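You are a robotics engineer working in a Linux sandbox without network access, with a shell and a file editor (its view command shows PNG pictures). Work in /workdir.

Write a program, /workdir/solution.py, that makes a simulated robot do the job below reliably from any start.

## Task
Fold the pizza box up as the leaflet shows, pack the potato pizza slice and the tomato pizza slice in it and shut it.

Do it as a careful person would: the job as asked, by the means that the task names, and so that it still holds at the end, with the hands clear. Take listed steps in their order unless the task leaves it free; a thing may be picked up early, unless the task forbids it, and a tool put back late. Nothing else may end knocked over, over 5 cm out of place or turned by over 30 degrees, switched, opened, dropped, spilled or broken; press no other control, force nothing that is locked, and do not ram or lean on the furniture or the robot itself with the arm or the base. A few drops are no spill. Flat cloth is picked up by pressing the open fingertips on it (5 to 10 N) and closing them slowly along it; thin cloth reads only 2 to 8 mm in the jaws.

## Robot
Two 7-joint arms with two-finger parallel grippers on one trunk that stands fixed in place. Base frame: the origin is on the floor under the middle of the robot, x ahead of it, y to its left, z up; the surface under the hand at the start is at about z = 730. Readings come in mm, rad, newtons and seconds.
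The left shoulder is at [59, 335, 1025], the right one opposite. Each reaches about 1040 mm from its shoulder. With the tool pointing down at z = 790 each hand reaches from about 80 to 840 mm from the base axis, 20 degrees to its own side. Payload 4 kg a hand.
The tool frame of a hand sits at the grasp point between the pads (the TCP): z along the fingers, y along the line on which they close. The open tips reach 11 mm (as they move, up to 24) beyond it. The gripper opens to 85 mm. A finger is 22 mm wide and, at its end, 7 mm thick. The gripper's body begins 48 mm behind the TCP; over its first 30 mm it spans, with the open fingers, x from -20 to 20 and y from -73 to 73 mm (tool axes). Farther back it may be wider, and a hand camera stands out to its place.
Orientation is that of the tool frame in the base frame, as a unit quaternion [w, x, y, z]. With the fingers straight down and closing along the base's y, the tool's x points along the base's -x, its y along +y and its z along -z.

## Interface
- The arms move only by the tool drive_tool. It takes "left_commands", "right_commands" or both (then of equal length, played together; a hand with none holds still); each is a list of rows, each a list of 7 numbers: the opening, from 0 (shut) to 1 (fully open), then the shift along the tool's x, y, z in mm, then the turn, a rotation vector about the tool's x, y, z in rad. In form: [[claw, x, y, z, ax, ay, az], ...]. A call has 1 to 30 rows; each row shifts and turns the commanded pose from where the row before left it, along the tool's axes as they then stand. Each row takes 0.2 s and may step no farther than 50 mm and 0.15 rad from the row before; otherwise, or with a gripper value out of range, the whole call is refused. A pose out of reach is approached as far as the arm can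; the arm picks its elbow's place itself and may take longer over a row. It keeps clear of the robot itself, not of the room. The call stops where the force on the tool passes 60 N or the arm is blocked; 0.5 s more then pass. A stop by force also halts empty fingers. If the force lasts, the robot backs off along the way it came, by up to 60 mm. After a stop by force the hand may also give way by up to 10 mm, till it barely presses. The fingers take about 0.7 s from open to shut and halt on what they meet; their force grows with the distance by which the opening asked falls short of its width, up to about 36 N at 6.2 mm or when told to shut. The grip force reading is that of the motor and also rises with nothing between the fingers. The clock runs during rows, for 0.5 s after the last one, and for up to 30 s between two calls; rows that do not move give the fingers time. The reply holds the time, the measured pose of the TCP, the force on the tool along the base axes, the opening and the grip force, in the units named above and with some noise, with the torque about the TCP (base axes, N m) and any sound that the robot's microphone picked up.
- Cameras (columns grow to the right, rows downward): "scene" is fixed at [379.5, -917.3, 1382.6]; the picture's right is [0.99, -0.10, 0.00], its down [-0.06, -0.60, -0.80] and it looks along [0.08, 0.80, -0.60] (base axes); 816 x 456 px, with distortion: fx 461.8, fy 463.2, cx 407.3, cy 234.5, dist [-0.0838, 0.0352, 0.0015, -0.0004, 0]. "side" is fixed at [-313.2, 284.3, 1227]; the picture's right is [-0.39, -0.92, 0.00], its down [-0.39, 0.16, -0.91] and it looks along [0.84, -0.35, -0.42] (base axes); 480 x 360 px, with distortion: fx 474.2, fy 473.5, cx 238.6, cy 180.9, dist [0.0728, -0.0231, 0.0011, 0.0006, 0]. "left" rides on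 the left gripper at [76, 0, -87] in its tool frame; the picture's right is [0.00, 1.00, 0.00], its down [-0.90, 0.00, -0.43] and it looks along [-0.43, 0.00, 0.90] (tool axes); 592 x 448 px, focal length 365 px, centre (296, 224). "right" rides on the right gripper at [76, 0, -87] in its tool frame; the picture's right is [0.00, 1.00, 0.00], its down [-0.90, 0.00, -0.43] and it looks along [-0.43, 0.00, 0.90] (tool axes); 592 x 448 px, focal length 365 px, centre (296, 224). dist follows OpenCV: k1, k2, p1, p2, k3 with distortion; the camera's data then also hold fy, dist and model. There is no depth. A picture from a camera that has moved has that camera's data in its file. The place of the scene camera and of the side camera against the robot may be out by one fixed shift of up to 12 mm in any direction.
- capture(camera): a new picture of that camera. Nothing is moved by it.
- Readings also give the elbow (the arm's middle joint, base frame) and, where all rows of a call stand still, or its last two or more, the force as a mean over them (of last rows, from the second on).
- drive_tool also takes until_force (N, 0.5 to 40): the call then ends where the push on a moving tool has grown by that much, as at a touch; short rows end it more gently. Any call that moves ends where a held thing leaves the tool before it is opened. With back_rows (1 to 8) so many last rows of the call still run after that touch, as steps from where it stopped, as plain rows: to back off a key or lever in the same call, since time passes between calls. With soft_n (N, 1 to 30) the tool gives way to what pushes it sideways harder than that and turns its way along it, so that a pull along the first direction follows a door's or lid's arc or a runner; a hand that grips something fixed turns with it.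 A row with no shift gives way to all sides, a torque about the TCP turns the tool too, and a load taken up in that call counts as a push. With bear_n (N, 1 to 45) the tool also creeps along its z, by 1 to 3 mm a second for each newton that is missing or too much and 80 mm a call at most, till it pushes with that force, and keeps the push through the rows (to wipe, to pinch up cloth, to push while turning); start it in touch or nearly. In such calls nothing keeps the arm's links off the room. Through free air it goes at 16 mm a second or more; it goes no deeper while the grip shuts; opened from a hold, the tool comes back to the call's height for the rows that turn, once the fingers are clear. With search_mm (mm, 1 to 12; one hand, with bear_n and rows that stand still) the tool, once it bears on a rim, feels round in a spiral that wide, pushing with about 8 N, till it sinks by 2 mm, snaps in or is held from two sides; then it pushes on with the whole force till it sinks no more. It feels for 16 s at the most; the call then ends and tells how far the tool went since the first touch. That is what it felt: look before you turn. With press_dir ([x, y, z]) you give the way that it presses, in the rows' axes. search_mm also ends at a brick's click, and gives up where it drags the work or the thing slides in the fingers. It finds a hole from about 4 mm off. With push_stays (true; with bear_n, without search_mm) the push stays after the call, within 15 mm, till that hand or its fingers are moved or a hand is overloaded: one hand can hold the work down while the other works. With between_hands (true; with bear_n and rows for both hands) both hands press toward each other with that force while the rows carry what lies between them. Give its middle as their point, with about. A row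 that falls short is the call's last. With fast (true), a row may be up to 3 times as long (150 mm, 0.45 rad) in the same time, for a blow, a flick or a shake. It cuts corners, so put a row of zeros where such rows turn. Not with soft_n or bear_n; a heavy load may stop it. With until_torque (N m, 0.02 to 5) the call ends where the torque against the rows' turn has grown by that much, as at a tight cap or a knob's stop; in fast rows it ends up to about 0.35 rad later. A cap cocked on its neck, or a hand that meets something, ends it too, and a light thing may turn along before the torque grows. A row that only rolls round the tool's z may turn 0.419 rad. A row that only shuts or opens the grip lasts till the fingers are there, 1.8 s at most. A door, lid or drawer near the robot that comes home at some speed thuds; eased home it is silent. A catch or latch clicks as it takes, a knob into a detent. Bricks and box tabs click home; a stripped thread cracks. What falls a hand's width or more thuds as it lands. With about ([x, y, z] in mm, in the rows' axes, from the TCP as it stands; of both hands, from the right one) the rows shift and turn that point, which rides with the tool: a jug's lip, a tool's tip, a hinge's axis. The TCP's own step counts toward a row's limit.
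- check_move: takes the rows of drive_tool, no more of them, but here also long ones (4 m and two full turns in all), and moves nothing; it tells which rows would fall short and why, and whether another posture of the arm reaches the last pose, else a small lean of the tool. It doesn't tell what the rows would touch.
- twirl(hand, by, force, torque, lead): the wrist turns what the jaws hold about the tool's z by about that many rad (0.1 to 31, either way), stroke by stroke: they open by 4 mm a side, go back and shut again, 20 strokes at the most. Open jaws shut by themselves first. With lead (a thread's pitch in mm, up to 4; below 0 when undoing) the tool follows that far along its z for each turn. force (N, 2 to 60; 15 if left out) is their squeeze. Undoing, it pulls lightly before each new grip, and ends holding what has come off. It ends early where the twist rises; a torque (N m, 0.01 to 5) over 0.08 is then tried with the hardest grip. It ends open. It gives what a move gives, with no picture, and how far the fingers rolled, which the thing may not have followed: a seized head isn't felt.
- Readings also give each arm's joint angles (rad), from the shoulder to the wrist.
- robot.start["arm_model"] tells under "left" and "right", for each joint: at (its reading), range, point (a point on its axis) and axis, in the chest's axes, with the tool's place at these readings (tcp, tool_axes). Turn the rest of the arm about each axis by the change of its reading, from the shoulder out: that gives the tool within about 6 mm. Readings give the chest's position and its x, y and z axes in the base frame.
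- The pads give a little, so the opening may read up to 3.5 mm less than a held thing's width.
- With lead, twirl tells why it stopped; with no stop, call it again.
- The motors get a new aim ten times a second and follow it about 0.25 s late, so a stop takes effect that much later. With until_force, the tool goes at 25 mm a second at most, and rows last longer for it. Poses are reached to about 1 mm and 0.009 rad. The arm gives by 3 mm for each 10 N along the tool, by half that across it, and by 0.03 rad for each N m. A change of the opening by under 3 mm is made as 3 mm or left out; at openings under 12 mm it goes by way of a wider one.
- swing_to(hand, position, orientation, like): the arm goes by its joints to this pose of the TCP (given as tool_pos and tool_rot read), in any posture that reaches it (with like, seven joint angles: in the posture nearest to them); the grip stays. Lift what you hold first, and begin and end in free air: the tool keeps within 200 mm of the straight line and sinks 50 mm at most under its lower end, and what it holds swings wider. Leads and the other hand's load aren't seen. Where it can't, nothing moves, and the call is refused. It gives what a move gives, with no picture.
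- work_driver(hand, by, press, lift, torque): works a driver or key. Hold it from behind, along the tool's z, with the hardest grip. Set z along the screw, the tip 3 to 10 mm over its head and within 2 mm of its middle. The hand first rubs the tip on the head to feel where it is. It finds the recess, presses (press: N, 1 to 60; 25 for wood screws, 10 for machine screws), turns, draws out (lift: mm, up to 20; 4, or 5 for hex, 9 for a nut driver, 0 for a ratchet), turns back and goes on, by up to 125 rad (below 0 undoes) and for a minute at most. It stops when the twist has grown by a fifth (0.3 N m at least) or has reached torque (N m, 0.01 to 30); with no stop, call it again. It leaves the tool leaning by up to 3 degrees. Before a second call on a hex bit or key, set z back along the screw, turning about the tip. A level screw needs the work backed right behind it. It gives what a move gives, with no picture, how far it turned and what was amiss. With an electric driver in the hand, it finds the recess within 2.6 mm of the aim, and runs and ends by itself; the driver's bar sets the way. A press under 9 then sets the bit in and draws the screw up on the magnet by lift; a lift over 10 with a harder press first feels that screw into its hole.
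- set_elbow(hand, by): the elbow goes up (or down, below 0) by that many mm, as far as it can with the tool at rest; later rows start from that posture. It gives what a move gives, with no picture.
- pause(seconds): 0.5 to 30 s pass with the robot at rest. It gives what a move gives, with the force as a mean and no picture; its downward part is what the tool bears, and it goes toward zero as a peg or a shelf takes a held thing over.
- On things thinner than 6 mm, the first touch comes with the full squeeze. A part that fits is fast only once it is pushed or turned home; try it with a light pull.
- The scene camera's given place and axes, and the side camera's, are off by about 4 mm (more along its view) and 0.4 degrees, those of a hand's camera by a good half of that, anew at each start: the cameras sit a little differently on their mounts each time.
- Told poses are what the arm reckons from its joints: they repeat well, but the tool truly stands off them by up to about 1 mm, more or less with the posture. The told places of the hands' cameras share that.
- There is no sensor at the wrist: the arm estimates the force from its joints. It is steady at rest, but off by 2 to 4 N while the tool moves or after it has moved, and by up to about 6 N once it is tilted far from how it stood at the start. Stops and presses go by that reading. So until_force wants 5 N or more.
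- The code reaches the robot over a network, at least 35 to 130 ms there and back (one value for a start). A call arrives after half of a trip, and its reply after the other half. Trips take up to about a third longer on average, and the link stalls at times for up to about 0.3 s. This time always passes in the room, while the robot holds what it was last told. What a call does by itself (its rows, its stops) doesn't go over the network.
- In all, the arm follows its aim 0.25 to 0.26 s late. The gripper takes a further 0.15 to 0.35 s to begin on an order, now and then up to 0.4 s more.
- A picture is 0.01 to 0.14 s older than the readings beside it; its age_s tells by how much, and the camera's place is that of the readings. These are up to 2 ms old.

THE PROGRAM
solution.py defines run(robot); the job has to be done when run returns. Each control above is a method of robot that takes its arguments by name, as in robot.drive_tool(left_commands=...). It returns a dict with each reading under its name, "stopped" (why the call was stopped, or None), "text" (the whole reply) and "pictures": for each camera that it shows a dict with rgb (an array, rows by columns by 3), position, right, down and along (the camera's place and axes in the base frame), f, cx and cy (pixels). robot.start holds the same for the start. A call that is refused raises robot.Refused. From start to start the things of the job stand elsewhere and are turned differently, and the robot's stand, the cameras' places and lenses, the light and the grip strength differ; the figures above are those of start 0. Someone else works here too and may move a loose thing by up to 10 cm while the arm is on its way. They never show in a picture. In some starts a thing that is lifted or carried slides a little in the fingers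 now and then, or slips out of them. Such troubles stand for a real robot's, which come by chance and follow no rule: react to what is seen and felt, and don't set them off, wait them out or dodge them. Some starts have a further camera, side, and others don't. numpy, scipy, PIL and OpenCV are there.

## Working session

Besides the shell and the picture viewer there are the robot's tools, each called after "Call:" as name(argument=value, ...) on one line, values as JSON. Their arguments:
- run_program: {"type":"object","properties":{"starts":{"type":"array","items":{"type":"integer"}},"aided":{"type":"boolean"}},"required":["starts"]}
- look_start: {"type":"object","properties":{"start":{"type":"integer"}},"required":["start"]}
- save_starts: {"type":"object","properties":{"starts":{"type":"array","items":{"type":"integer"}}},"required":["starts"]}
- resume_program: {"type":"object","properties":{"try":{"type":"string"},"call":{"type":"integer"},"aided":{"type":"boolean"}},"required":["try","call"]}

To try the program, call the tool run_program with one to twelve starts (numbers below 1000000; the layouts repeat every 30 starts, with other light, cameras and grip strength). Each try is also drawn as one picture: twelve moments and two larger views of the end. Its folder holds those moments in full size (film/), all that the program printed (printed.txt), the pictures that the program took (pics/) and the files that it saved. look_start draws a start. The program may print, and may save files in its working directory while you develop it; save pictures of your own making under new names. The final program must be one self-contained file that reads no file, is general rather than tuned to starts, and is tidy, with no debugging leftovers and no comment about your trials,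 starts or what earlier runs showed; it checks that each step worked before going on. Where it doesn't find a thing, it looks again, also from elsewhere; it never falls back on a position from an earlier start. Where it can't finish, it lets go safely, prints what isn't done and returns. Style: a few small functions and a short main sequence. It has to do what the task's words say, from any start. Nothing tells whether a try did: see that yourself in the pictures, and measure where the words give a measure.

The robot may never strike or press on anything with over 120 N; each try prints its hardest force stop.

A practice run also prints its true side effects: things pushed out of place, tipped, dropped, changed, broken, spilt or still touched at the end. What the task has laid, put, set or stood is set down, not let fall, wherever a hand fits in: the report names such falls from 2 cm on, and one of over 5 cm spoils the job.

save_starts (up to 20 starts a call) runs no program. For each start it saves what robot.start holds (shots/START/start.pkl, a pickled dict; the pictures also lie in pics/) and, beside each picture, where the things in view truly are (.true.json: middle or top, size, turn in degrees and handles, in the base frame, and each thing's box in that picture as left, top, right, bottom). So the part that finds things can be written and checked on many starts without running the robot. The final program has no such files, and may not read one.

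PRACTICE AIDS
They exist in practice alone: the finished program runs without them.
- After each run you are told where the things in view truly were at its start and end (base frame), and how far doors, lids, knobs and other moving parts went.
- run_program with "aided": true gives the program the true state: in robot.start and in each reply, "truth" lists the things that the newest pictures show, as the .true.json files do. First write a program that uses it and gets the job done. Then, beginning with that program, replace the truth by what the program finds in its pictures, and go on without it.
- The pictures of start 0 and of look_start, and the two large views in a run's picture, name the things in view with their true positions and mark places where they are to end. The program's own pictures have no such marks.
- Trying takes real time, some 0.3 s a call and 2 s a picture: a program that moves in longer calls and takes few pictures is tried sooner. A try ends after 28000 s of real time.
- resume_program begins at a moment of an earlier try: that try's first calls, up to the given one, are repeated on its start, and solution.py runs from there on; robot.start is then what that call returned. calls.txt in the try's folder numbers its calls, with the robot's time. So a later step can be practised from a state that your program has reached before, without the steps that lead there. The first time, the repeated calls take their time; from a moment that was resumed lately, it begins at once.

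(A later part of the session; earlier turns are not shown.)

Call:
run_program(starts=[2,11], aided=true)

```text
start 2: the program ran to its end; ended at 572 s after 289 calls; force stops 0; side effects: none; picture: runs/052_start2/film.png
truly, at the start (base frame, mm): pizza box middle [411.0, -180.0, 731.0], turned -156.0 degrees; potato pizza slice middle [416.0, 159.0, 754.0], turned 61.0 degrees; pizza box inside top [412.0, -181.0, 733.0], turned -156.0 degrees; tomato pizza slice middle [462.0, 236.0, 754.0], turned 56.0 degrees; pizza box left side middle [513.0, -134.0, 731.0], turned to 0.0 degrees (shut 90.0, open 0.0); pizza box left back ear middle [561.0, -240.0, 731.0], turned to 0.0 degrees (shut 90.0, open 0.0); pizza box back wall middle [459.0, -286.0, 731.0], turned to -0.0 degrees (shut 90.0, open 0.0); pizza box leaflet middle [758.0, -177.0, 863.0], turned -75.0 degrees; pizza box left front ear middle [464.0, -27.0, 731.0], turned to -0.0 degrees (shut 90.0, open 0.0); pizza box left lid wing middle [599.0, -349.0, 731.0], turned to 0.0 degrees (shut 90.0, open 0.0); pizza box front wall middle [363.0, -73.0, 731.0], turned to -0.0 degrees (shut 90.0, open 0.0); small serving board middle [439.0, 198.0, 736.0], turned 59.0 degrees; pizza box lid middle [505.0, -388.0, 731.0], turned to 0.0 degrees (shut 90.0, open 0.0); pizza box right side middle [309.0, -226.0, 731.0], turned to 0.0 degrees (shut 90.0, open 0.0); pizza box right back ear middle [357.0, -332.0, 731.0], turned to 0.0 degrees (shut 90.0, open 0.0); pizza box wall top middle [351.0, -48.0, 731.0], turned to -0.0 degrees (shut 90.0, open 0.0)
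truly, at the end (base frame, mm): pizza box middle [433.0, -213.0, 731.0], turned 175.0 degrees; potato pizza slice middle [398.0, -213.0, 745.0], turned 175.0 degrees; pizza box inside top [433.0, -215.0, 733.0], turned 175.0 degrees; tomato pizza slice middle [467.0, -220.0, 745.0], turned 175.0 degrees; pizza box wall top middle [441.0, -125.0, 782.0], turned to 83.4 degrees (shut 90.0, open 0.0); pizza box inner wall middle [440.0, -129.0, 758.0], turned to 95.8 degrees (shut 90.0, open 0.0); pizza box front wall middle [441.0, -122.0, 757.0], turned to 89.5 degrees (shut 90.0, open 0.0); pizza box lid flap middle [440.0, -133.0, 754.0], turned to 85.8 degrees (shut 90.0, open 0.0); pizza box left front ear middle [498.0, -130.0, 757.0], turned to 89.6 degrees (shut 90.0, open 0.0); pizza box right front ear middle [384.0, -120.0, 757.0], turned to 89.6 degrees (shut 90.0, open 0.0); pizza box lid middle [433.0, -220.0, 778.0], turned to 94.0 degrees (shut 90.0, open 0.0); pizza box left lid wing middle [516.0, -224.0, 759.0], turned to 87.9 degrees (shut 90.0, open 0.0); pizza box right lid wing middle [351.0, -210.0, 759.0], turned to 87.9 degrees (shut 90.0, open 0.0); pizza box left side middle [520.0, -220.0, 757.0], turned to 89.6 degrees (shut 90.0, open 0.0); pizza box right side middle [347.0, -206.0, 757.0], turned to 89.6 degrees (shut 90.0, open 0.0); pizza box back wall middle [426.0, -305.0, 757.0], turned to 88.2 degrees (shut 90.0, open 0.0)
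truly, parts that move: pizza box left side turns from 90 (shut) to 0 (open) degrees: 0 at the start, 0 to 142.5 on the way, 89.6 at the end; pizza box left back ear turns from 90 (shut) to 0 (open) degrees: 0 at the start, -16.5 to 162.6 on the way, 90.5 at the end; pizza box back wall turns from 90 (shut) to 0 (open) degrees: -0 at the start, -1.8 to 90.5 on the way, 88.2 at the end; pizza box left front ear turns from 90 (shut) to 0 (open) degrees: -0 at the start, -16.5 to 160.8 on the way, 89.6 at the end; pizza box left lid wing turns from 90 (shut) to 0 (open) degrees: 0 at the start, 0 to 142.6 on the way, 87.9 at the end; pizza box front wall turns from 90 (shut) to 0 (open) degrees: -0 at the start, -0.2 to 90.7 on the way, 89.5 at the end; pizza box lid turns from 90 (shut) to 0 (open) degrees: 0 at the start, -0.2 to 94 on the way, 94 at the end; pizza box right side turns from 90 (shut) to 0 (open) degrees: 0 at the start, 0 to 141.8 on the way, 89.6 at the end

start 11: the program ran to its end; ended at 822 s after 407 calls; force stops 1, the hardest at 60 N; side effects: pizza slice broken; picture: runs/052_start11/film.png
truly, at the start (base frame, mm): pizza box middle [505.0, 9.0, 731.0], turned 139.0 degrees; potato pizza slice middle [655.0, 275.0, 754.0], turned 163.0 degrees; pizza box inside top [504.0, 8.0, 733.0], turned 139.0 degrees; tomato pizza slice middle [570.0, 303.0, 754.0], turned 158.0 degrees; pizza box right back ear middle [345.0, -5.0, 731.0], turned to 0.0 degrees (shut 90.0, open 0.0); pizza box back wall middle [428.0, -79.0, 731.0], turned to -0.0 degrees (shut 90.0, open 0.0); pizza box right lid wing middle [276.0, -99.0, 731.0], turned to 0.0 degrees (shut 90.0, open 0.0); pizza box lid middle [355.0, -163.0,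 731.0], turned to 0.0 degrees (shut 90.0, open 0.0); pizza box right side middle [421.0, 83.0, 731.0], turned to 0.0 degrees (shut 90.0, open 0.0); pizza box left back ear middle [513.0, -152.0, 731.0], turned to 0.0 degrees (shut 90.0, open 0.0); pizza box left lid wing middle [430.0, -232.0, 731.0], turned to 0.0 degrees (shut 90.0, open 0.0); small serving board middle [613.0, 289.0, 736.0], turned 161.0 degrees; pizza box left side middle [589.0, -64.0, 731.0], turned to -0.0 degrees (shut 90.0, open 0.0); pizza box lid flap middle [285.0, -244.0, 731.0], turned to 0.0 degrees (shut 90.0, open 0.0); pizza box right front ear middle [498.0, 171.0, 731.0], turned to -0.0 degrees (shut 90.0, open 0.0); pizza box front wall middle [582.0, 97.0, 731.0], turned to -0.0 degrees (shut 90.0, open 0.0)
truly, at the end (base frame, mm): pizza box middle [440.0, -178.0, 731.0], turned 180.0 degrees; potato pizza slice middle [407.0, -173.0, 745.0], turned 179.0 degrees; pizza box inside top [440.0, -179.0, 733.0], turned 180.0 degrees; tomato pizza slice middle [478.0, -180.0, 745.0], turned 180.0 degrees; pizza box lid flap middle [441.0, -87.0, 835.0], turned to -8.7 degrees (shut 90.0, open 0.0); pizza box wall top middle [441.0, -89.0, 782.0], turned to 75.0 degrees (shut 90.0, open 0.0); pizza box lid middle [440.0, -189.0, 804.0], turned to 78.8 degrees (shut 90.0, open 0.0); pizza box inner wall middle [441.0, -93.0, 759.0], turned to 104.0 degrees (shut 90.0, open 0.0); pizza box front wall middle [441.0, -86.0, 757.0], turned to 89.6 degrees (shut 90.0, open 0.0); pizza box left front ear middle [499.0, -90.0, 757.0], turned to 89.6 degrees (shut 90.0, open 0.0); pizza box right front ear middle [383.0, -89.0, 757.0], turned to 89.6 degrees (shut 90.0, open 0.0); pizza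 box left lid wing middle [523.0, -181.0, 786.0], turned to 87.5 degrees (shut 90.0, open 0.0); pizza box right lid wing middle [357.0, -180.0, 786.0], turned to 87.5 degrees (shut 90.0, open 0.0); pizza box left side middle [527.0, -178.0, 757.0], turned to 89.1 degrees (shut 90.0, open 0.0); pizza box right side middle [354.0, -177.0, 757.0], turned to 89.1 degrees (shut 90.0, open 0.0); pizza box back wall middle [440.0, -271.0, 757.0], turned to 86.1 degrees (shut 90.0, open 0.0)
truly, parts that move: pizza box right back ear turns from 90 (shut) to 0 (open) degrees: 0 at the start, -14.7 to 160.6 on the way, 89.3 at the end; pizza box back wall turns from 90 (shut) to 0 (open) degrees: -0 at the start, -2.6 to 90.5 on the way, 86.1 at the end; pizza box right lid wing turns from 90 (shut) to 0 (open) degrees: 0 at the start, 0 to 143.8 on the way, 87.5 at the end; pizza box lid turns from 90 (shut) to 0 (open) degrees: 0 at the start, -1.3 to 90.4 on the way, 78.8 at the end; pizza box right side turns from 90 (shut) to 0 (open) degrees: 0 at the start, 0 to 141.9 on the way, 89.1 at the end; pizza box left back ear turns from 90 (shut) to 0 (open) degrees: 0 at the start, -15.8 to 162.9 on the way, 89.3 at the end; pizza box left lid wing turns from 90 (shut) to 0 (open) degrees: 0 at the start, 0 to 144.3 on the way, 87.5 at the end; pizza box left side turns from 90 (shut) to 0 (open) degrees: -0 at the start, -0 to 142.3 on the way, 89.1 at the end
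Not done: the lid does not stay shut
```

```bash
cd /workdir; for s in 2 11; do cut -c1-210 runs/052_start$s/log.txt | grep -E '==|!|J7|END|Error'; echo; done
```

```text
== survey call 16 pic 8 real 33 at 411,-178,204 sup 407 err 1,2,0 :: j7 -1.9 -1.6
== slices 1.45 pot at 418,160,34,153 err -1,-2,-2,2 0.55 tom at 464,236,34,327 err -2,-1,-2,1
== inspect call 24 pic 10 real 76 at 417,-183,192 sup 128 err 0,3,-1 :: j7 -2.3 -1.8
== inspect call 32 pic 12 real 99 at 421,-182,184 sup 127 err -1,3,-0 :: j7 -2.4 -1.8
== inspect call 40 pic 14 real 120 at 423,-182,180 sup 132 err -0,3,-1 :: j7 -2.4 -1.8
== inspect call 48 pic 16 real 141 at 423,-182,178 sup 126 err -1,2,-1 :: j7 -2.4 -1.7
== calibrate call 57 pic 22 real 162 at 424,-183,177 sup 430 err -0,1,-0 :: j7 -2.4 -1.6
== inspect call 72 pic 24 real 236 at 424,-183,177 sup 155 err -0,1,-0 :: s+=73/73 j7 -2.4 -1.7
== inspect call 89 pic 26 real 338 at 425,-186,176 sup 146 err -0,1,1 :: s+=73/73 s-=73/73 e-+=0/-3 e--=0/-3 j7 -2.4 -1.8
== inspect call 101 pic 28 real 399 at 426,-187,176 sup 122 err 0,1,-0 :: s+=68/68 e++=86/87 s-=68/67 e-+=86/89 e--=0/-3 j7 -2.3 -1.7
== inspect call 113 pic 30 real 464 at 426,-187,176 sup 117 err -1,1,-0 :: s+=69/68 e++=86/87 e+-=86/88 s-=70/69 e-+=86/89 e--=86/88 j7 -2.3 -1.7
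== inspect call 132 pic 32 real 540 at 427,-186,176 sup 122 err 0,-0,-0 :: inner=80/79 s+=69/68 e++=86/87 e+-=86/88 s-=70/69 e-+=86/89 e--=86/88 j7 -2.3 -1.7
   ! stopped in row 7 (left hand): the held thing left the tool
   ! heard: click, click stopped in row 3 (left hand): the held thing left the tool
== inspect call 163 pic 34 real 699 at 427,-186,176 sup 92 err -1,0,-0 :: front=91/89 top=85/85 inner=95/94 s+=89/89 e++=86/84 e+-=84/90 s-=90/89 e-+=86/85 e--=86/90 j7 -2.3 -1.7
== inspect call 171 pic 36 real 720 at 431,-207,175 sup 129 err 1,-0,-0 :: front=91/89 top=85/85 inner=95/94 s+=89/89 e++=86/84 e+-=84/90 s-=90/89 e-+=86/85 e--=86/90 j7 -2.3 -1.6
== inspect call 189 pic 38 real 828 at 431,-209,176 sup 107 err 0,0,0 :: front=91/89 top=85/85 inner=95/95 back=38/38 lid=15/15 s+=89/89 e++=86/87 e+-=85/90 s-=89/89 e-+=86/89 e--=86/90 j7 -2.2 -1.5
== inspect call 202 pic 40 real 900 at 431,-209,176 sup 152 err -0,-0,0 :: front=91/89 top=85/84 inner=95/95 back=38/39 lid=14/14 flap=-8/-9 s+=89/89 e++=86/87 e+-=86/90 s-=90/89 w-=82/81 e-+=86/89 e--=86/90 j7
[404] fold_wing:11 R(128,234,168) w80.5 J7 2.90 | -0,-0,0
== inspect call 215 pic 42 real 974 at 432,-211,175 sup 150 err 0,0,-0 :: front=91/89 top=85/84 inner=95/95 back=37/38 lid=15/14 flap=-9/-10 s+=89/89 w+=81/82 e++=86/87 e+-=86/90 s-=89/89 w-=83/81 e-+=86/89 e--
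== inspect call 226 pic 44 real 1026 at 433,-212,175 sup 130 err 0,-0,-0 :: front=91/89 top=85/84 inner=95/95 back=27/28 lid=16/15 flap=59/59 s+=89/89 w+=82/82 e++=86/87 e+-=85/90 s-=89/89 w-=83/81 e-+=86/89 e-
== find pic 45 call 228 0.77 pot at 416,160,34,153 err 0,-1,-2,2
== find pic 46 call 230 0.66 pot at 416,160,34,153 err 0,-1,-2,2
   ! stopped in row 3 (left hand): the held thing left the tool
   ! stopped in row 3 (left hand): the held thing left the tool
== watch same
   ! stopped in row 1 (left hand): the held thing left the tool
== inspect call 246 pic 49 real 1086 at 434,-213,175 sup 204 err 1,-1,-0 :: front=91/89 top=85/84 inner=95/95 back=28/28 lid=15/15 flap=59/59 s+=89/89 w+=82/82 e++=86/87 e+-=85/90 s-=90/89 w-=83/81 e-+=86/89 e-
== find pic 50 call 248 0.61 pot at 396,-212,22,267 err 1,-2,-5,2
== find pic 51 call 250 0.75 tom at 462,236,34,327 err 0,0,-2,1
== find pic 52 call 252 0.74 tom at 462,236,34,327 err 0,0,-2,1
== watch same
== inspect call 266 pic 55 real 1162 at 433,-213,175 sup 205 err 0,-1,0 :: front=91/89 top=85/84 inner=95/95 back=28/28 lid=16/15 flap=59/59 s+=89/89 w+=82/82 e++=86/87 e+-=85/90 s-=89/89 w-=83/81 e-+=86/88 e--
== find pic 56 call 268 0.68 tom at 466,-221,22,84 err 2,-1,-5,-1
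== inspect call 289 pic 58 real 1261 at 434,-213,176 sup 90 err 1,0,-1 :: front=92/90 top=85/83 inner=95/96 back=89/88 lid=85/94 flap=67/86 s+=89/90 w+=82/88 e++=86/90 e+-=87/90 s-=91/90 w-=83/88 e-+=85/90 e--=
END s-=90 s+=90 e--=90 e+-=90 e-+=90 e++=90 front=90 top=83 inner=96 back=88 lid=94 w-=88 w+=88 flap=86

== survey call 16 pic 8 real 57 at 508,11,139 sup 449 err 1,4,-0 :: j7 -1.9 -1.6
== slices 1.31 pot at 652,276,34,75 err -0,-3,-2,2 0.49 tom at 572,306,34,69 err -4,1,-2,1
   ! stopped in row 10 (right hand): the force on the tool passed its limit at 60 N (the readings are from after the stop)
[57] go_to_vie:10 L(0,-110,200) R(0,129,200) J7 -2.92 | 1,21,10
== inspect call 24 pic 10 real 101 at 495,-2,149 sup 123 err 1,3,-0 :: j7 -1.2 -2.9
== inspect call 32 pic 12 real 129 at 473,-17,166 sup 104 err 1,2,0 :: j7 -1.9 -2.2
== inspect call 40 pic 14 real 152 at 468,-18,170 sup 121 err 0,3,0 :: j7 -1.9 -2.2
== inspect call 48 pic 16 real 172 at 467,-18,170 sup 119 err 1,3,1 :: j7 -1.9 -2.2
== inspect call 56 pic 18 real 192 at 467,-18,170 sup 116 err 0,3,1 :: j7 -1.9 -2.2
== calibrate call 65 pic 24 real 219 at 467,-21,171 sup 459 err 1,0,0 :: j7 -1.7 -2.2
== inspect call 80 pic 26 real 301 at 469,-21,170 sup 170 err 1,-0,-0 :: s+=73/73 j7 -1.8 -2.3
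== inspect call 97 pic 28 real 389 at 470,-23,170 sup 131 err -0,1,0 :: s+=73/73 s-=73/73 j7 -1.7 -2.3
== inspect call 109 pic 30 real 456 at 471,-25,169 sup 128 err -0,-0,-0 :: s+=69/68 e++=86/87 s-=69/69 e-+=86/88 j7 -1.7 -2.2
== inspect call 121 pic 32 real 521 at 471,-25,169 sup 143 err 0,0,-0 :: s+=69/69 e++=86/87 e+-=86/87 s-=70/69 e-+=86/88 e--=86/87 j7 -1.7 -2.2
== inspect call 140 pic 34 real 604 at 473,-24,169 sup 142 err 1,-0,0 :: inner=80/78 s+=70/69 e++=86/87 e+-=86/87 s-=70/69 e-+=86/88 e--=86/87 j7 -1.7 -2.1
   ! stopped in row 2 (left hand): the held thing left the tool
   ! heard: click, click stopped in row 3 (left hand): the held thing left the tool
== inspect call 172 pic 36 real 769 at 475,-22,169 sup 108 err 1,-0,-0 :: front=91/90 top=85/81 inner=95/98 s+=89/89 e++=86/84 e+-=86/90 s-=90/89 e-+=86/86 e--=86/90 j7 -1.8 -2.1
== inspect call 180 pic 38 real 801 at 447,-150,175 sup 138 err 1,-0,0 :: front=92/90 top=85/81 inner=95/98 s+=89/89 e++=86/84 e+-=86/90 s-=90/89 e-+=86/86 e--=86/90 j7 -2.2 -1.6
== inspect call 188 pic 40 real 822 at 439,-167,178 sup 160 err 0,-1,0 :: front=92/90 top=85/81 inner=95/98 s+=89/89 e++=86/84 e+-=86/90 s-=90/89 e-+=86/86 e--=86/90 j7 -2.2 -1.6
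== inspect call 196 pic 42 real 842 at 440,-167,178 sup 152 err 1,-1,0 :: front=91/90 top=85/81 inner=95/98 s+=89/89 e++=86/84 e+-=87/90 s-=90/89 e-+=86/86 e--=86/90 j7 -2.2 -1.6
== inspect call 204 pic 44 real 861 at 439,-167,178 sup 159 err 0,-1,0 :: front=92/90 top=85/80 inner=95/98 s+=89/89 e++=86/84 e+-=86/90 s-=90/89 e-+=86/86 e--=86/90 j7 -2.2 -1.6
== inspect call 212 pic 46 real 879 at 439,-167,178 sup 159 err 1,-1,0 :: front=91/90 top=85/80 inner=95/98 s+=89/89 e++=86/84 e+-=86/90 s-=90/89 e-+=86/86 e--=86/90 j7 -2.2 -1.6
== inspect call 230 pic 48 real 989 at 442,-169,178 sup 142 err 1,-1,-0 :: front=92/90 top=85/80 inner=95/99 back=39/39 lid=15/15 s+=89/89 e++=86/87 e+-=86/90 s-=89/89 e-+=86/88 e--=86/90 j7 -2.1 -1.6
== inspect call 243 pic 50 real 1060 at 442,-172,177 sup 185 err 0,-1,-0 :: front=91/90 top=85/80 inner=95/99 back=40/39 lid=13/14 flap=-12/-14 s+=89/89 e++=86/87 e+-=86/90 s-=89/89 w-=84/82 e-+=86/88 e--=85/90
[490] fold_wing:11 R(127,232,169) w80.4 J7 3.07 | 0,-1,-0
== inspect call 256 pic 52 real 1133 at 444,-173,177 sup 196 err 1,-1,0 :: front=91/90 top=85/80 inner=95/99 back=37/36 lid=15/16 flap=-13/-14 s+=89/89 w+=83/82 e++=86/87 e+-=85/90 s-=89/89 w-=85/82 e-+=86/88 e
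== inspect call 267 pic 54 real 1189 at 445,-175,176 sup 177 err 1,-0,1 :: front=91/90 top=85/80 inner=95/99 back=28/27 lid=15/15 flap=59/60 s+=89/89 w+=83/82 e++=86/87 e+-=85/90 s-=89/89 w-=85/82 e-+=86/88 e--
== find pic 55 call 269 0.64 pot at 650,270,28,75 err 6,-3,-8,2
== find pic 56 call 271 0.58 pot at 650,268,28,75 err 8,-3,-8,2
   ! stopped in row 3 (left hand): the held thing left the tool
   ! stopped in row 3 (left hand): the held thing left the tool
   ! stopped in row 1 (left hand): the held thing left the tool
   ! stopped in row 3 (left hand): the held thing left the tool
   ! stopped in row 1 (left hand): the held thing left the tool
   ! stopped in row 1 (left hand): the held thing left the tool
== watch same
== inspect call 292 pic 59 real 1270 at 445,-175,176 sup 235 err 1,-1,1 :: front=91/90 top=85/80 inner=95/99 back=28/27 lid=14/15 flap=59/60 s+=89/89 w+=83/82 e++=86/87 e+-=85/90 s-=90/89 w-=85/82 e-+=86/88 e--
== find pic 60 call 294 0.54 pot at 408,-173,22,90 err 5,-2,-5,4
== find pic 61 call 296 0.43 tom at 568,302,34,246 err 2,-1,-2,-2
== find pic 62 call 298 0.62 tom at 572,302,34,69 err 0,2,-2,1
   ! stopped in row 3 (left hand): the held thing left the tool
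== watch same
== inspect call 313 pic 65 real 1344 at 445,-174,176 sup 240 err 1,-0,1 :: front=91/90 top=85/80 inner=95/99 back=28/27 lid=15/15 flap=59/60 s+=89/89 w+=83/82 e++=86/87 e+-=85/90 s-=90/89 w-=84/82 e-+=86/88 e--
== find pic 66 call 315 0.63 tom at 484,-180,22,87 err 2,3,-5,0
   ! stopped in row 1 (right hand): the held thing left the tool
== inspect call 337 pic 68 real 1455 at 445,-175,177 sup 79 err 1,-1,-1 :: front=92/90 top=85/80 inner=95/99 back=87/86 lid=77/77 flap=59/-6 s+=88/89 w+=78/87 e++=85/89 e+-=84/90 s-=92/89 w-=80/87 e-+=85/89 e--
   ! stopped in row 5 (right hand): the held thing left the tool
   ! stopped in row 3 (left hand): the held thing left the tool
== inspect call 360 pic 70 real 1577 at 445,-177,178 sup 81 err 1,-1,-1 :: front=92/90 top=85/78 inner=95/101 back=86/86 lid=79/78 flap=59/-7 s+=87/89 w+=76/87 e++=85/89 e+-=83/90 s-=92/89 w-=79/87 e-+=85/89 e-
   ! stopped in row 3 (right hand): the held thing left the tool
   ! stopped in row 3 (left hand): the held thing left the tool
== inspect call 383 pic 72 real 1703 at 444,-178,179 sup 80 err 2,-0,-1 :: front=92/90 top=85/76 inner=95/102 back=86/86 lid=80/79 flap=59/-6 s+=87/89 w+=76/88 e++=85/89 e+-=84/90 s-=92/89 w-=79/88 e-+=85/89 e-
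   ! stopped in row 5 (right hand): the held thing left the tool
== inspect call 405 pic 74 real 1825 at 442,-178,180 sup 80 err 2,0,-0 :: front=92/90 top=85/75 inner=95/104 back=87/86 lid=79/79 flap=59/-9 s+=87/89 w+=76/88 e++=85/89 e+-=84/90 s-=92/89 w-=78/88 e-+=85/89 e--
END s-=89 s+=89 e--=90 e+-=90 e-+=89 e++=89 front=90 top=75 inner=104 back=86 lid=79 w-=88 w+=88 flap=-9
```

```bash
cd /workdir && ls && wc -l src/* && cat src/a_base.py && cat src/c_motion.py
```

```text
build
core.py
dev.py
dry.py
dv.py
ik.py
layouts.py
lg
lib0.py
lib1.py
main0.py
main1.py
mont.py
pics
reach_main.py
rect.py
rep.py
runs
shots
solution.py
src
start0
steps1.py
steps1_v39.py
t.py
t1.py
t2.py
t3.py
t4.py
t5.py
t6.py
t7.py
t8.py
truth.py
tv.py
v
x1.py
x2.py
  155 src/a_base.py
  221 src/b_vision.py
  151 src/c2_look.py
  113 src/c_motion.py
  286 src/d_steps.py
  206 src/e_slices.py
   93 src/f_main.py
 1225 total
"""Fold the pizza box, pack both slices and shut it.

Lengths are in mm and angles in degrees. The box frame lies on the table under the
middle of the box's floor: y points from the front wall to the lid, z points up.
"""
import re
from contextlib import suppress
from functools import partial
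from itertools import chain

import cv2
import numpy as np
from scipy.spatial.transform import Rotation

TABLE = 730.0
L, R = "left", "right"
END = {L: -1, R: 1}  # the end of the box, as a sign of its y, at which each hand works
OTHER = {L: R, R: L}
X, Y, Z = np.eye(3)


class Trouble(Exception):
    """A step did not work and could not be put right."""


class Blocked(Trouble):
    """A move was stopped on its way."""


# ---------------------------------------------------------------- geometry

def vec(*values):
    return np.array(values, float)


def cs(angle):
    return vec(np.cos(np.radians(angle)), np.sin(np.radians(angle)))


def turn(axis, angle):
    return Rotation.from_rotvec(np.radians(angle) * np.asarray(axis, float)).as_matrix()


def wrap(angle, period=360.0):
    return (angle + period / 2) % period - period / 2


def pointing(z, x):
    """Tool axes with the fingers along z and the camera's side toward x."""
    z = z / np.linalg.norm(z)
    y = np.cross(z, x)
    y /= np.linalg.norm(y)
    return np.column_stack([np.cross(y, z), y, z])


def upright(azimuth, to_y=0.0, to_x=0.0):
    """Fingers down with the camera toward azimuth, then the wrist leant toward +y and +x."""
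    return turn(Y, to_x) @ turn(X, -to_y) @ pointing(-Z, vec(*cs(azimuth), 0))


def azimuth_of(axes):
    """The azimuth of tool axes, once they are set upright by the shortest turn."""
    return np.degrees(np.arctan2(axes[1, 0] + axes[0, 1], axes[0, 0] - axes[1, 1]))


def leant(hand, angle=0.0):
    """Fingers down, with camera and wrist toward the hand's own end of the box."""
    return upright(90 * END[hand], END[hand] * angle)


def tip_reach(width):
    """How far the fingertips stand beyond the TCP at this opening."""
    return np.sqrt(57.5 ** 2 - (width / 2 - 5.7) ** 2) - 33.7


# ---------------------------------------------------------------- the box's model

CARD = 2.6


def both_halves(half):
    return half + [(-x, y) for x, y in reversed(half)]


def blank_panels():
    """name: (parent, a point of the crease, outward direction, outline), all in the flat blank."""
    panels = {
        "floor": (None, (0, 0), (1, 0), both_halves([(86.5, -91.5), (86.5, 91.5)])),
        "front": ("floor", (0, -91.5), (0, -1), both_halves([(88.5, -91.5), (88.5, -141.5)])),
        "top": ("front", (0, -141.5), (0, -1), both_halves([(88.5, -141.5), (88.5, -148)])),
        "inner": ("top", (0, -148), (0, -1), both_halves(
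            [(84, -148), (80.7, -195.8), (64, -195.8), (62, -198.8), (33, -198.8), (31, -195.8)])),
        "back": ("floor", (0, 91.5), (0, 1), both_halves([(88.5, 91.5), (88.5, 142)])),
        "lid": ("back", (0, 142), (0, 1), both_halves([(83, 142), (83, 315)])),
        "flap": ("lid", (0, 315), (0, 1), both_halves([(77.7, 315), (65.6, 357)])),
    }
    for sx in (1, -1):
        def mirrored(outline, sy=1):
            return [(sx * x, sy * y) for x, y in outline]
        panels["side", sx] = ("floor", (sx * 86.5, 0), (sx, 0), mirrored(
            [(86.5, -88.3), (136.5, -88.3), (136.5, 88.3), (86.5, 88.3)]))
        panels["wing", sx] = ("lid", (sx * 82, 0), (sx, 0), mirrored(
            [(82, 147), (96, 152.5), (111, 170), (124, 194), (124, 292), (82, 309)]))
        for sy in (1, -1):
            panels["ear", sx, sy] = (("side", sx), (0, sy * 88.3), (0, sy), mirrored(
                [(89.7, 88.3), (134.7, 88.3), (134.7, 126), (124.5, 147), (89.7, 147)], sy))
    return panels


PANELS = blank_panels()


class Box:
    """Where the box lies and how far each of its creases is folded."""

    def __init__(self, x, y, yaw):
        self.state = {"x": x, "y": y, "yaw": yaw, **dict.fromkeys(PANELS, 0.0)}

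    def __getitem__(self, key):
        return self.state[key]

    def changed(self, changes):
        other = Box(0, 0, 0)
        other.state = {**self.state, **changes}
        return other

    def moved(self, x, y, yaw):
        return self.changed({"x": x, "y": y, "yaw": yaw})

    def place(self):
        return vec(self["x"], self["y"], self["yaw"])

    def frame(self):
        return vec(self["x"], self["y"], TABLE), turn(Z, self["yaw"])

    def at(self, tip, axes, width=0.0, offset=(0, 0, 0)):
        """The waypoint that puts the fingertips, shifted by offset (tool axes), at a box point."""
        origin, frame = self.frame()
        axes = frame @ axes
        return origin + frame @ vec(*tip) - axes @ (vec(*offset) + tip_reach(width) * Z), axes, width

    def placements(self):
        """For each panel the (shift, rotation) that takes its flat points into the base frame."""
        origin, axes = self.frame()
        placed = {None: (origin + CARD / 2 * Z, axes)}
        for name, (parent, point, outward, _) in PANELS.items():
            shift, axes = placed[parent]
            folded = axes @ turn(np.cross(vec(*outward, 0), Z), self[name])
            placed[name] = (shift + (axes - folded) @ vec(*point, 0), folded)
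        return placed

    def outlines(self):
        placed = self.placements()
        return {name: placed[name][0] + np.array(panel[3]) @ placed[name][1][:, :2].T
                for name, panel in PANELS.items()}


# ---------------------------------------------------------------- motion

GIVE = 0.5  # mm that an arm yields for each newton


def rows_between(start, end, step):
    """The rows of a straight move between two waypoints (TCP, tool axes, opening)."""
    (position, axes, _), (target, target_axes, width) = start, end
    spin = Rotation.from_matrix(axes.T @ target_axes).as_rotvec()
    count = int(max(np.linalg.norm(target - position) / step, np.linalg.norm(spin) / 0.14)) + 1
    shift, spin = (target - position) / count @ axes, spin / count
    return [[float(value) for value in
             (width / 85, *Rotation.from_rotvec(-i * spin).apply(shift), *spin)]
            for i in range(count)]


class Hands:
    """Both arms, with the waypoints that they were last sent to and their cameras' mounts."""

    def __init__(self, robot):
        self.robot, self.reading = robot, dict(robot.start)
        self.mount = {hand: np.zeros(8) for hand in END}
        self.aim = {hand: (*self.pose(hand), min(85.0, self.width(hand))) for hand in END}
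        self.pressing, self.heard = set(), ""

    def pose(self, hand):
        w, x, y, z = self.reading[hand + "_tool_rot"]
        return (vec(*self.reading[hand + "_tool_pos"]) + vec(*self.mount[hand][6:], 0),
                Rotation.from_quat([x, y, z, w]).as_matrix())

    def width(self, hand):
        return self.reading[hand + "_grip_width"]

    def grip(self, hand):
        return self.reading[hand + "_gripper_force"]

    def force(self, hand):
        return vec(*self.reading[hand + "_contact_force"])

    def lag(self, hand):
        """How far the hand is held back from where it was sent."""
        return self.pose(hand)[0] - self.aim[hand][0]

    def note(self, reply):
        self.reading.update(reply)
        self.heard += "".join(re.findall("heard.*", reply["text"]))

    def sync(self, hand, loaded=False):
        """Take the hand's aim from its measured pose."""
        position, axes = self.pose(hand)
        if loaded and np.linalg.norm(self.force(hand)) > 7:
            position = position - GIVE * self.force(hand)
        self.aim[hand] = (position, axes, self.aim[hand][2])

    def play(self, rows):
        """Play both hands' rows together; the number of the row at which they ended early, or 0."""
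        self.pressing -= set(rows)
        count = max(map(len, rows.values()))
        rows = {hand: own + [own[-1][:1] + [0.0] * 6] * (count - len(own))
                for hand, own in rows.items()}
        for first in range(0, count, 30):
            self.note(self.robot.drive_tool(
                **{hand + "_commands": own[first:first + 30] for hand, own in rows.items()}))
            if self.reading["stopped"] or "out of reach" in self.reading["text"]:
                row = re.search(r"row (\d+)", self.reading["text"])
                return first + (int(row.group(1)) if row else 1)
        return 0

    def move(self, paths, step=40.0, carrying=False):
        """Lead the hands through their waypoints; one that is out of reach is left out."""
        for _ in range(8):
            rows, ends = {hand: [] for hand in paths}, {hand: [] for hand in paths}
            for hand, path in paths.items():
                for waypoint in path:
                    rows[hand] += rows_between(self.aim[hand], waypoint, step)
                    ends[hand].append(len(rows[hand]))
                    self.aim[hand] = waypoint
            row = self.play(rows)
            if not row:
                return
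            held = {hand: [self.aim[hand]] for hand in END if hand not in self.pressing}
            for hand in held:
                self.sync(hand, loaded=True)
            reason, text = self.reading["stopped"], self.reading["text"]
            if reason and (carrying or "left the tool" not in reason):
                raise Blocked(reason)
            for hand, path in paths.items():
                held[hand] = [point for point, end in zip(path, ends[hand]) if end >= row] or path[-1:]
                if hand + " hand out of reach" in text:
                    held[hand] = held[hand][1:] or [self.aim[hand]]
            paths = held
        raise Blocked("the hands do not get through")

    def travel(self, paths, step=40.0):
        """A move that ends in free air."""
        self.move(paths, step)
        for hand in paths:
            self.sync(hand)

    def press(self, hand, force, shift=(0, 0, 0)):
        """Bear down with the shut fingers, and go on doing so until this hand is moved."""
        axes = self.aim[hand][1]
        rows = [[0.0, *(vec(*shift) @ axes).tolist(), 0.0, 0.0, 0.0]] + [[0.0] * 7] * 5
        self.note(self.robot.drive_tool(**{hand + "_commands": rows}, bear_n=force, push_stays=True,
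                                        press_dir=(-Z @ axes).tolist()))
        self.sync(hand, loaded=True)
        self.pressing.add(hand)

    def look(self, hand):
        picture = self.robot.capture(camera=hand)["pictures"][hand]
        return View(picture, self.mount[hand], self.width(hand))
```

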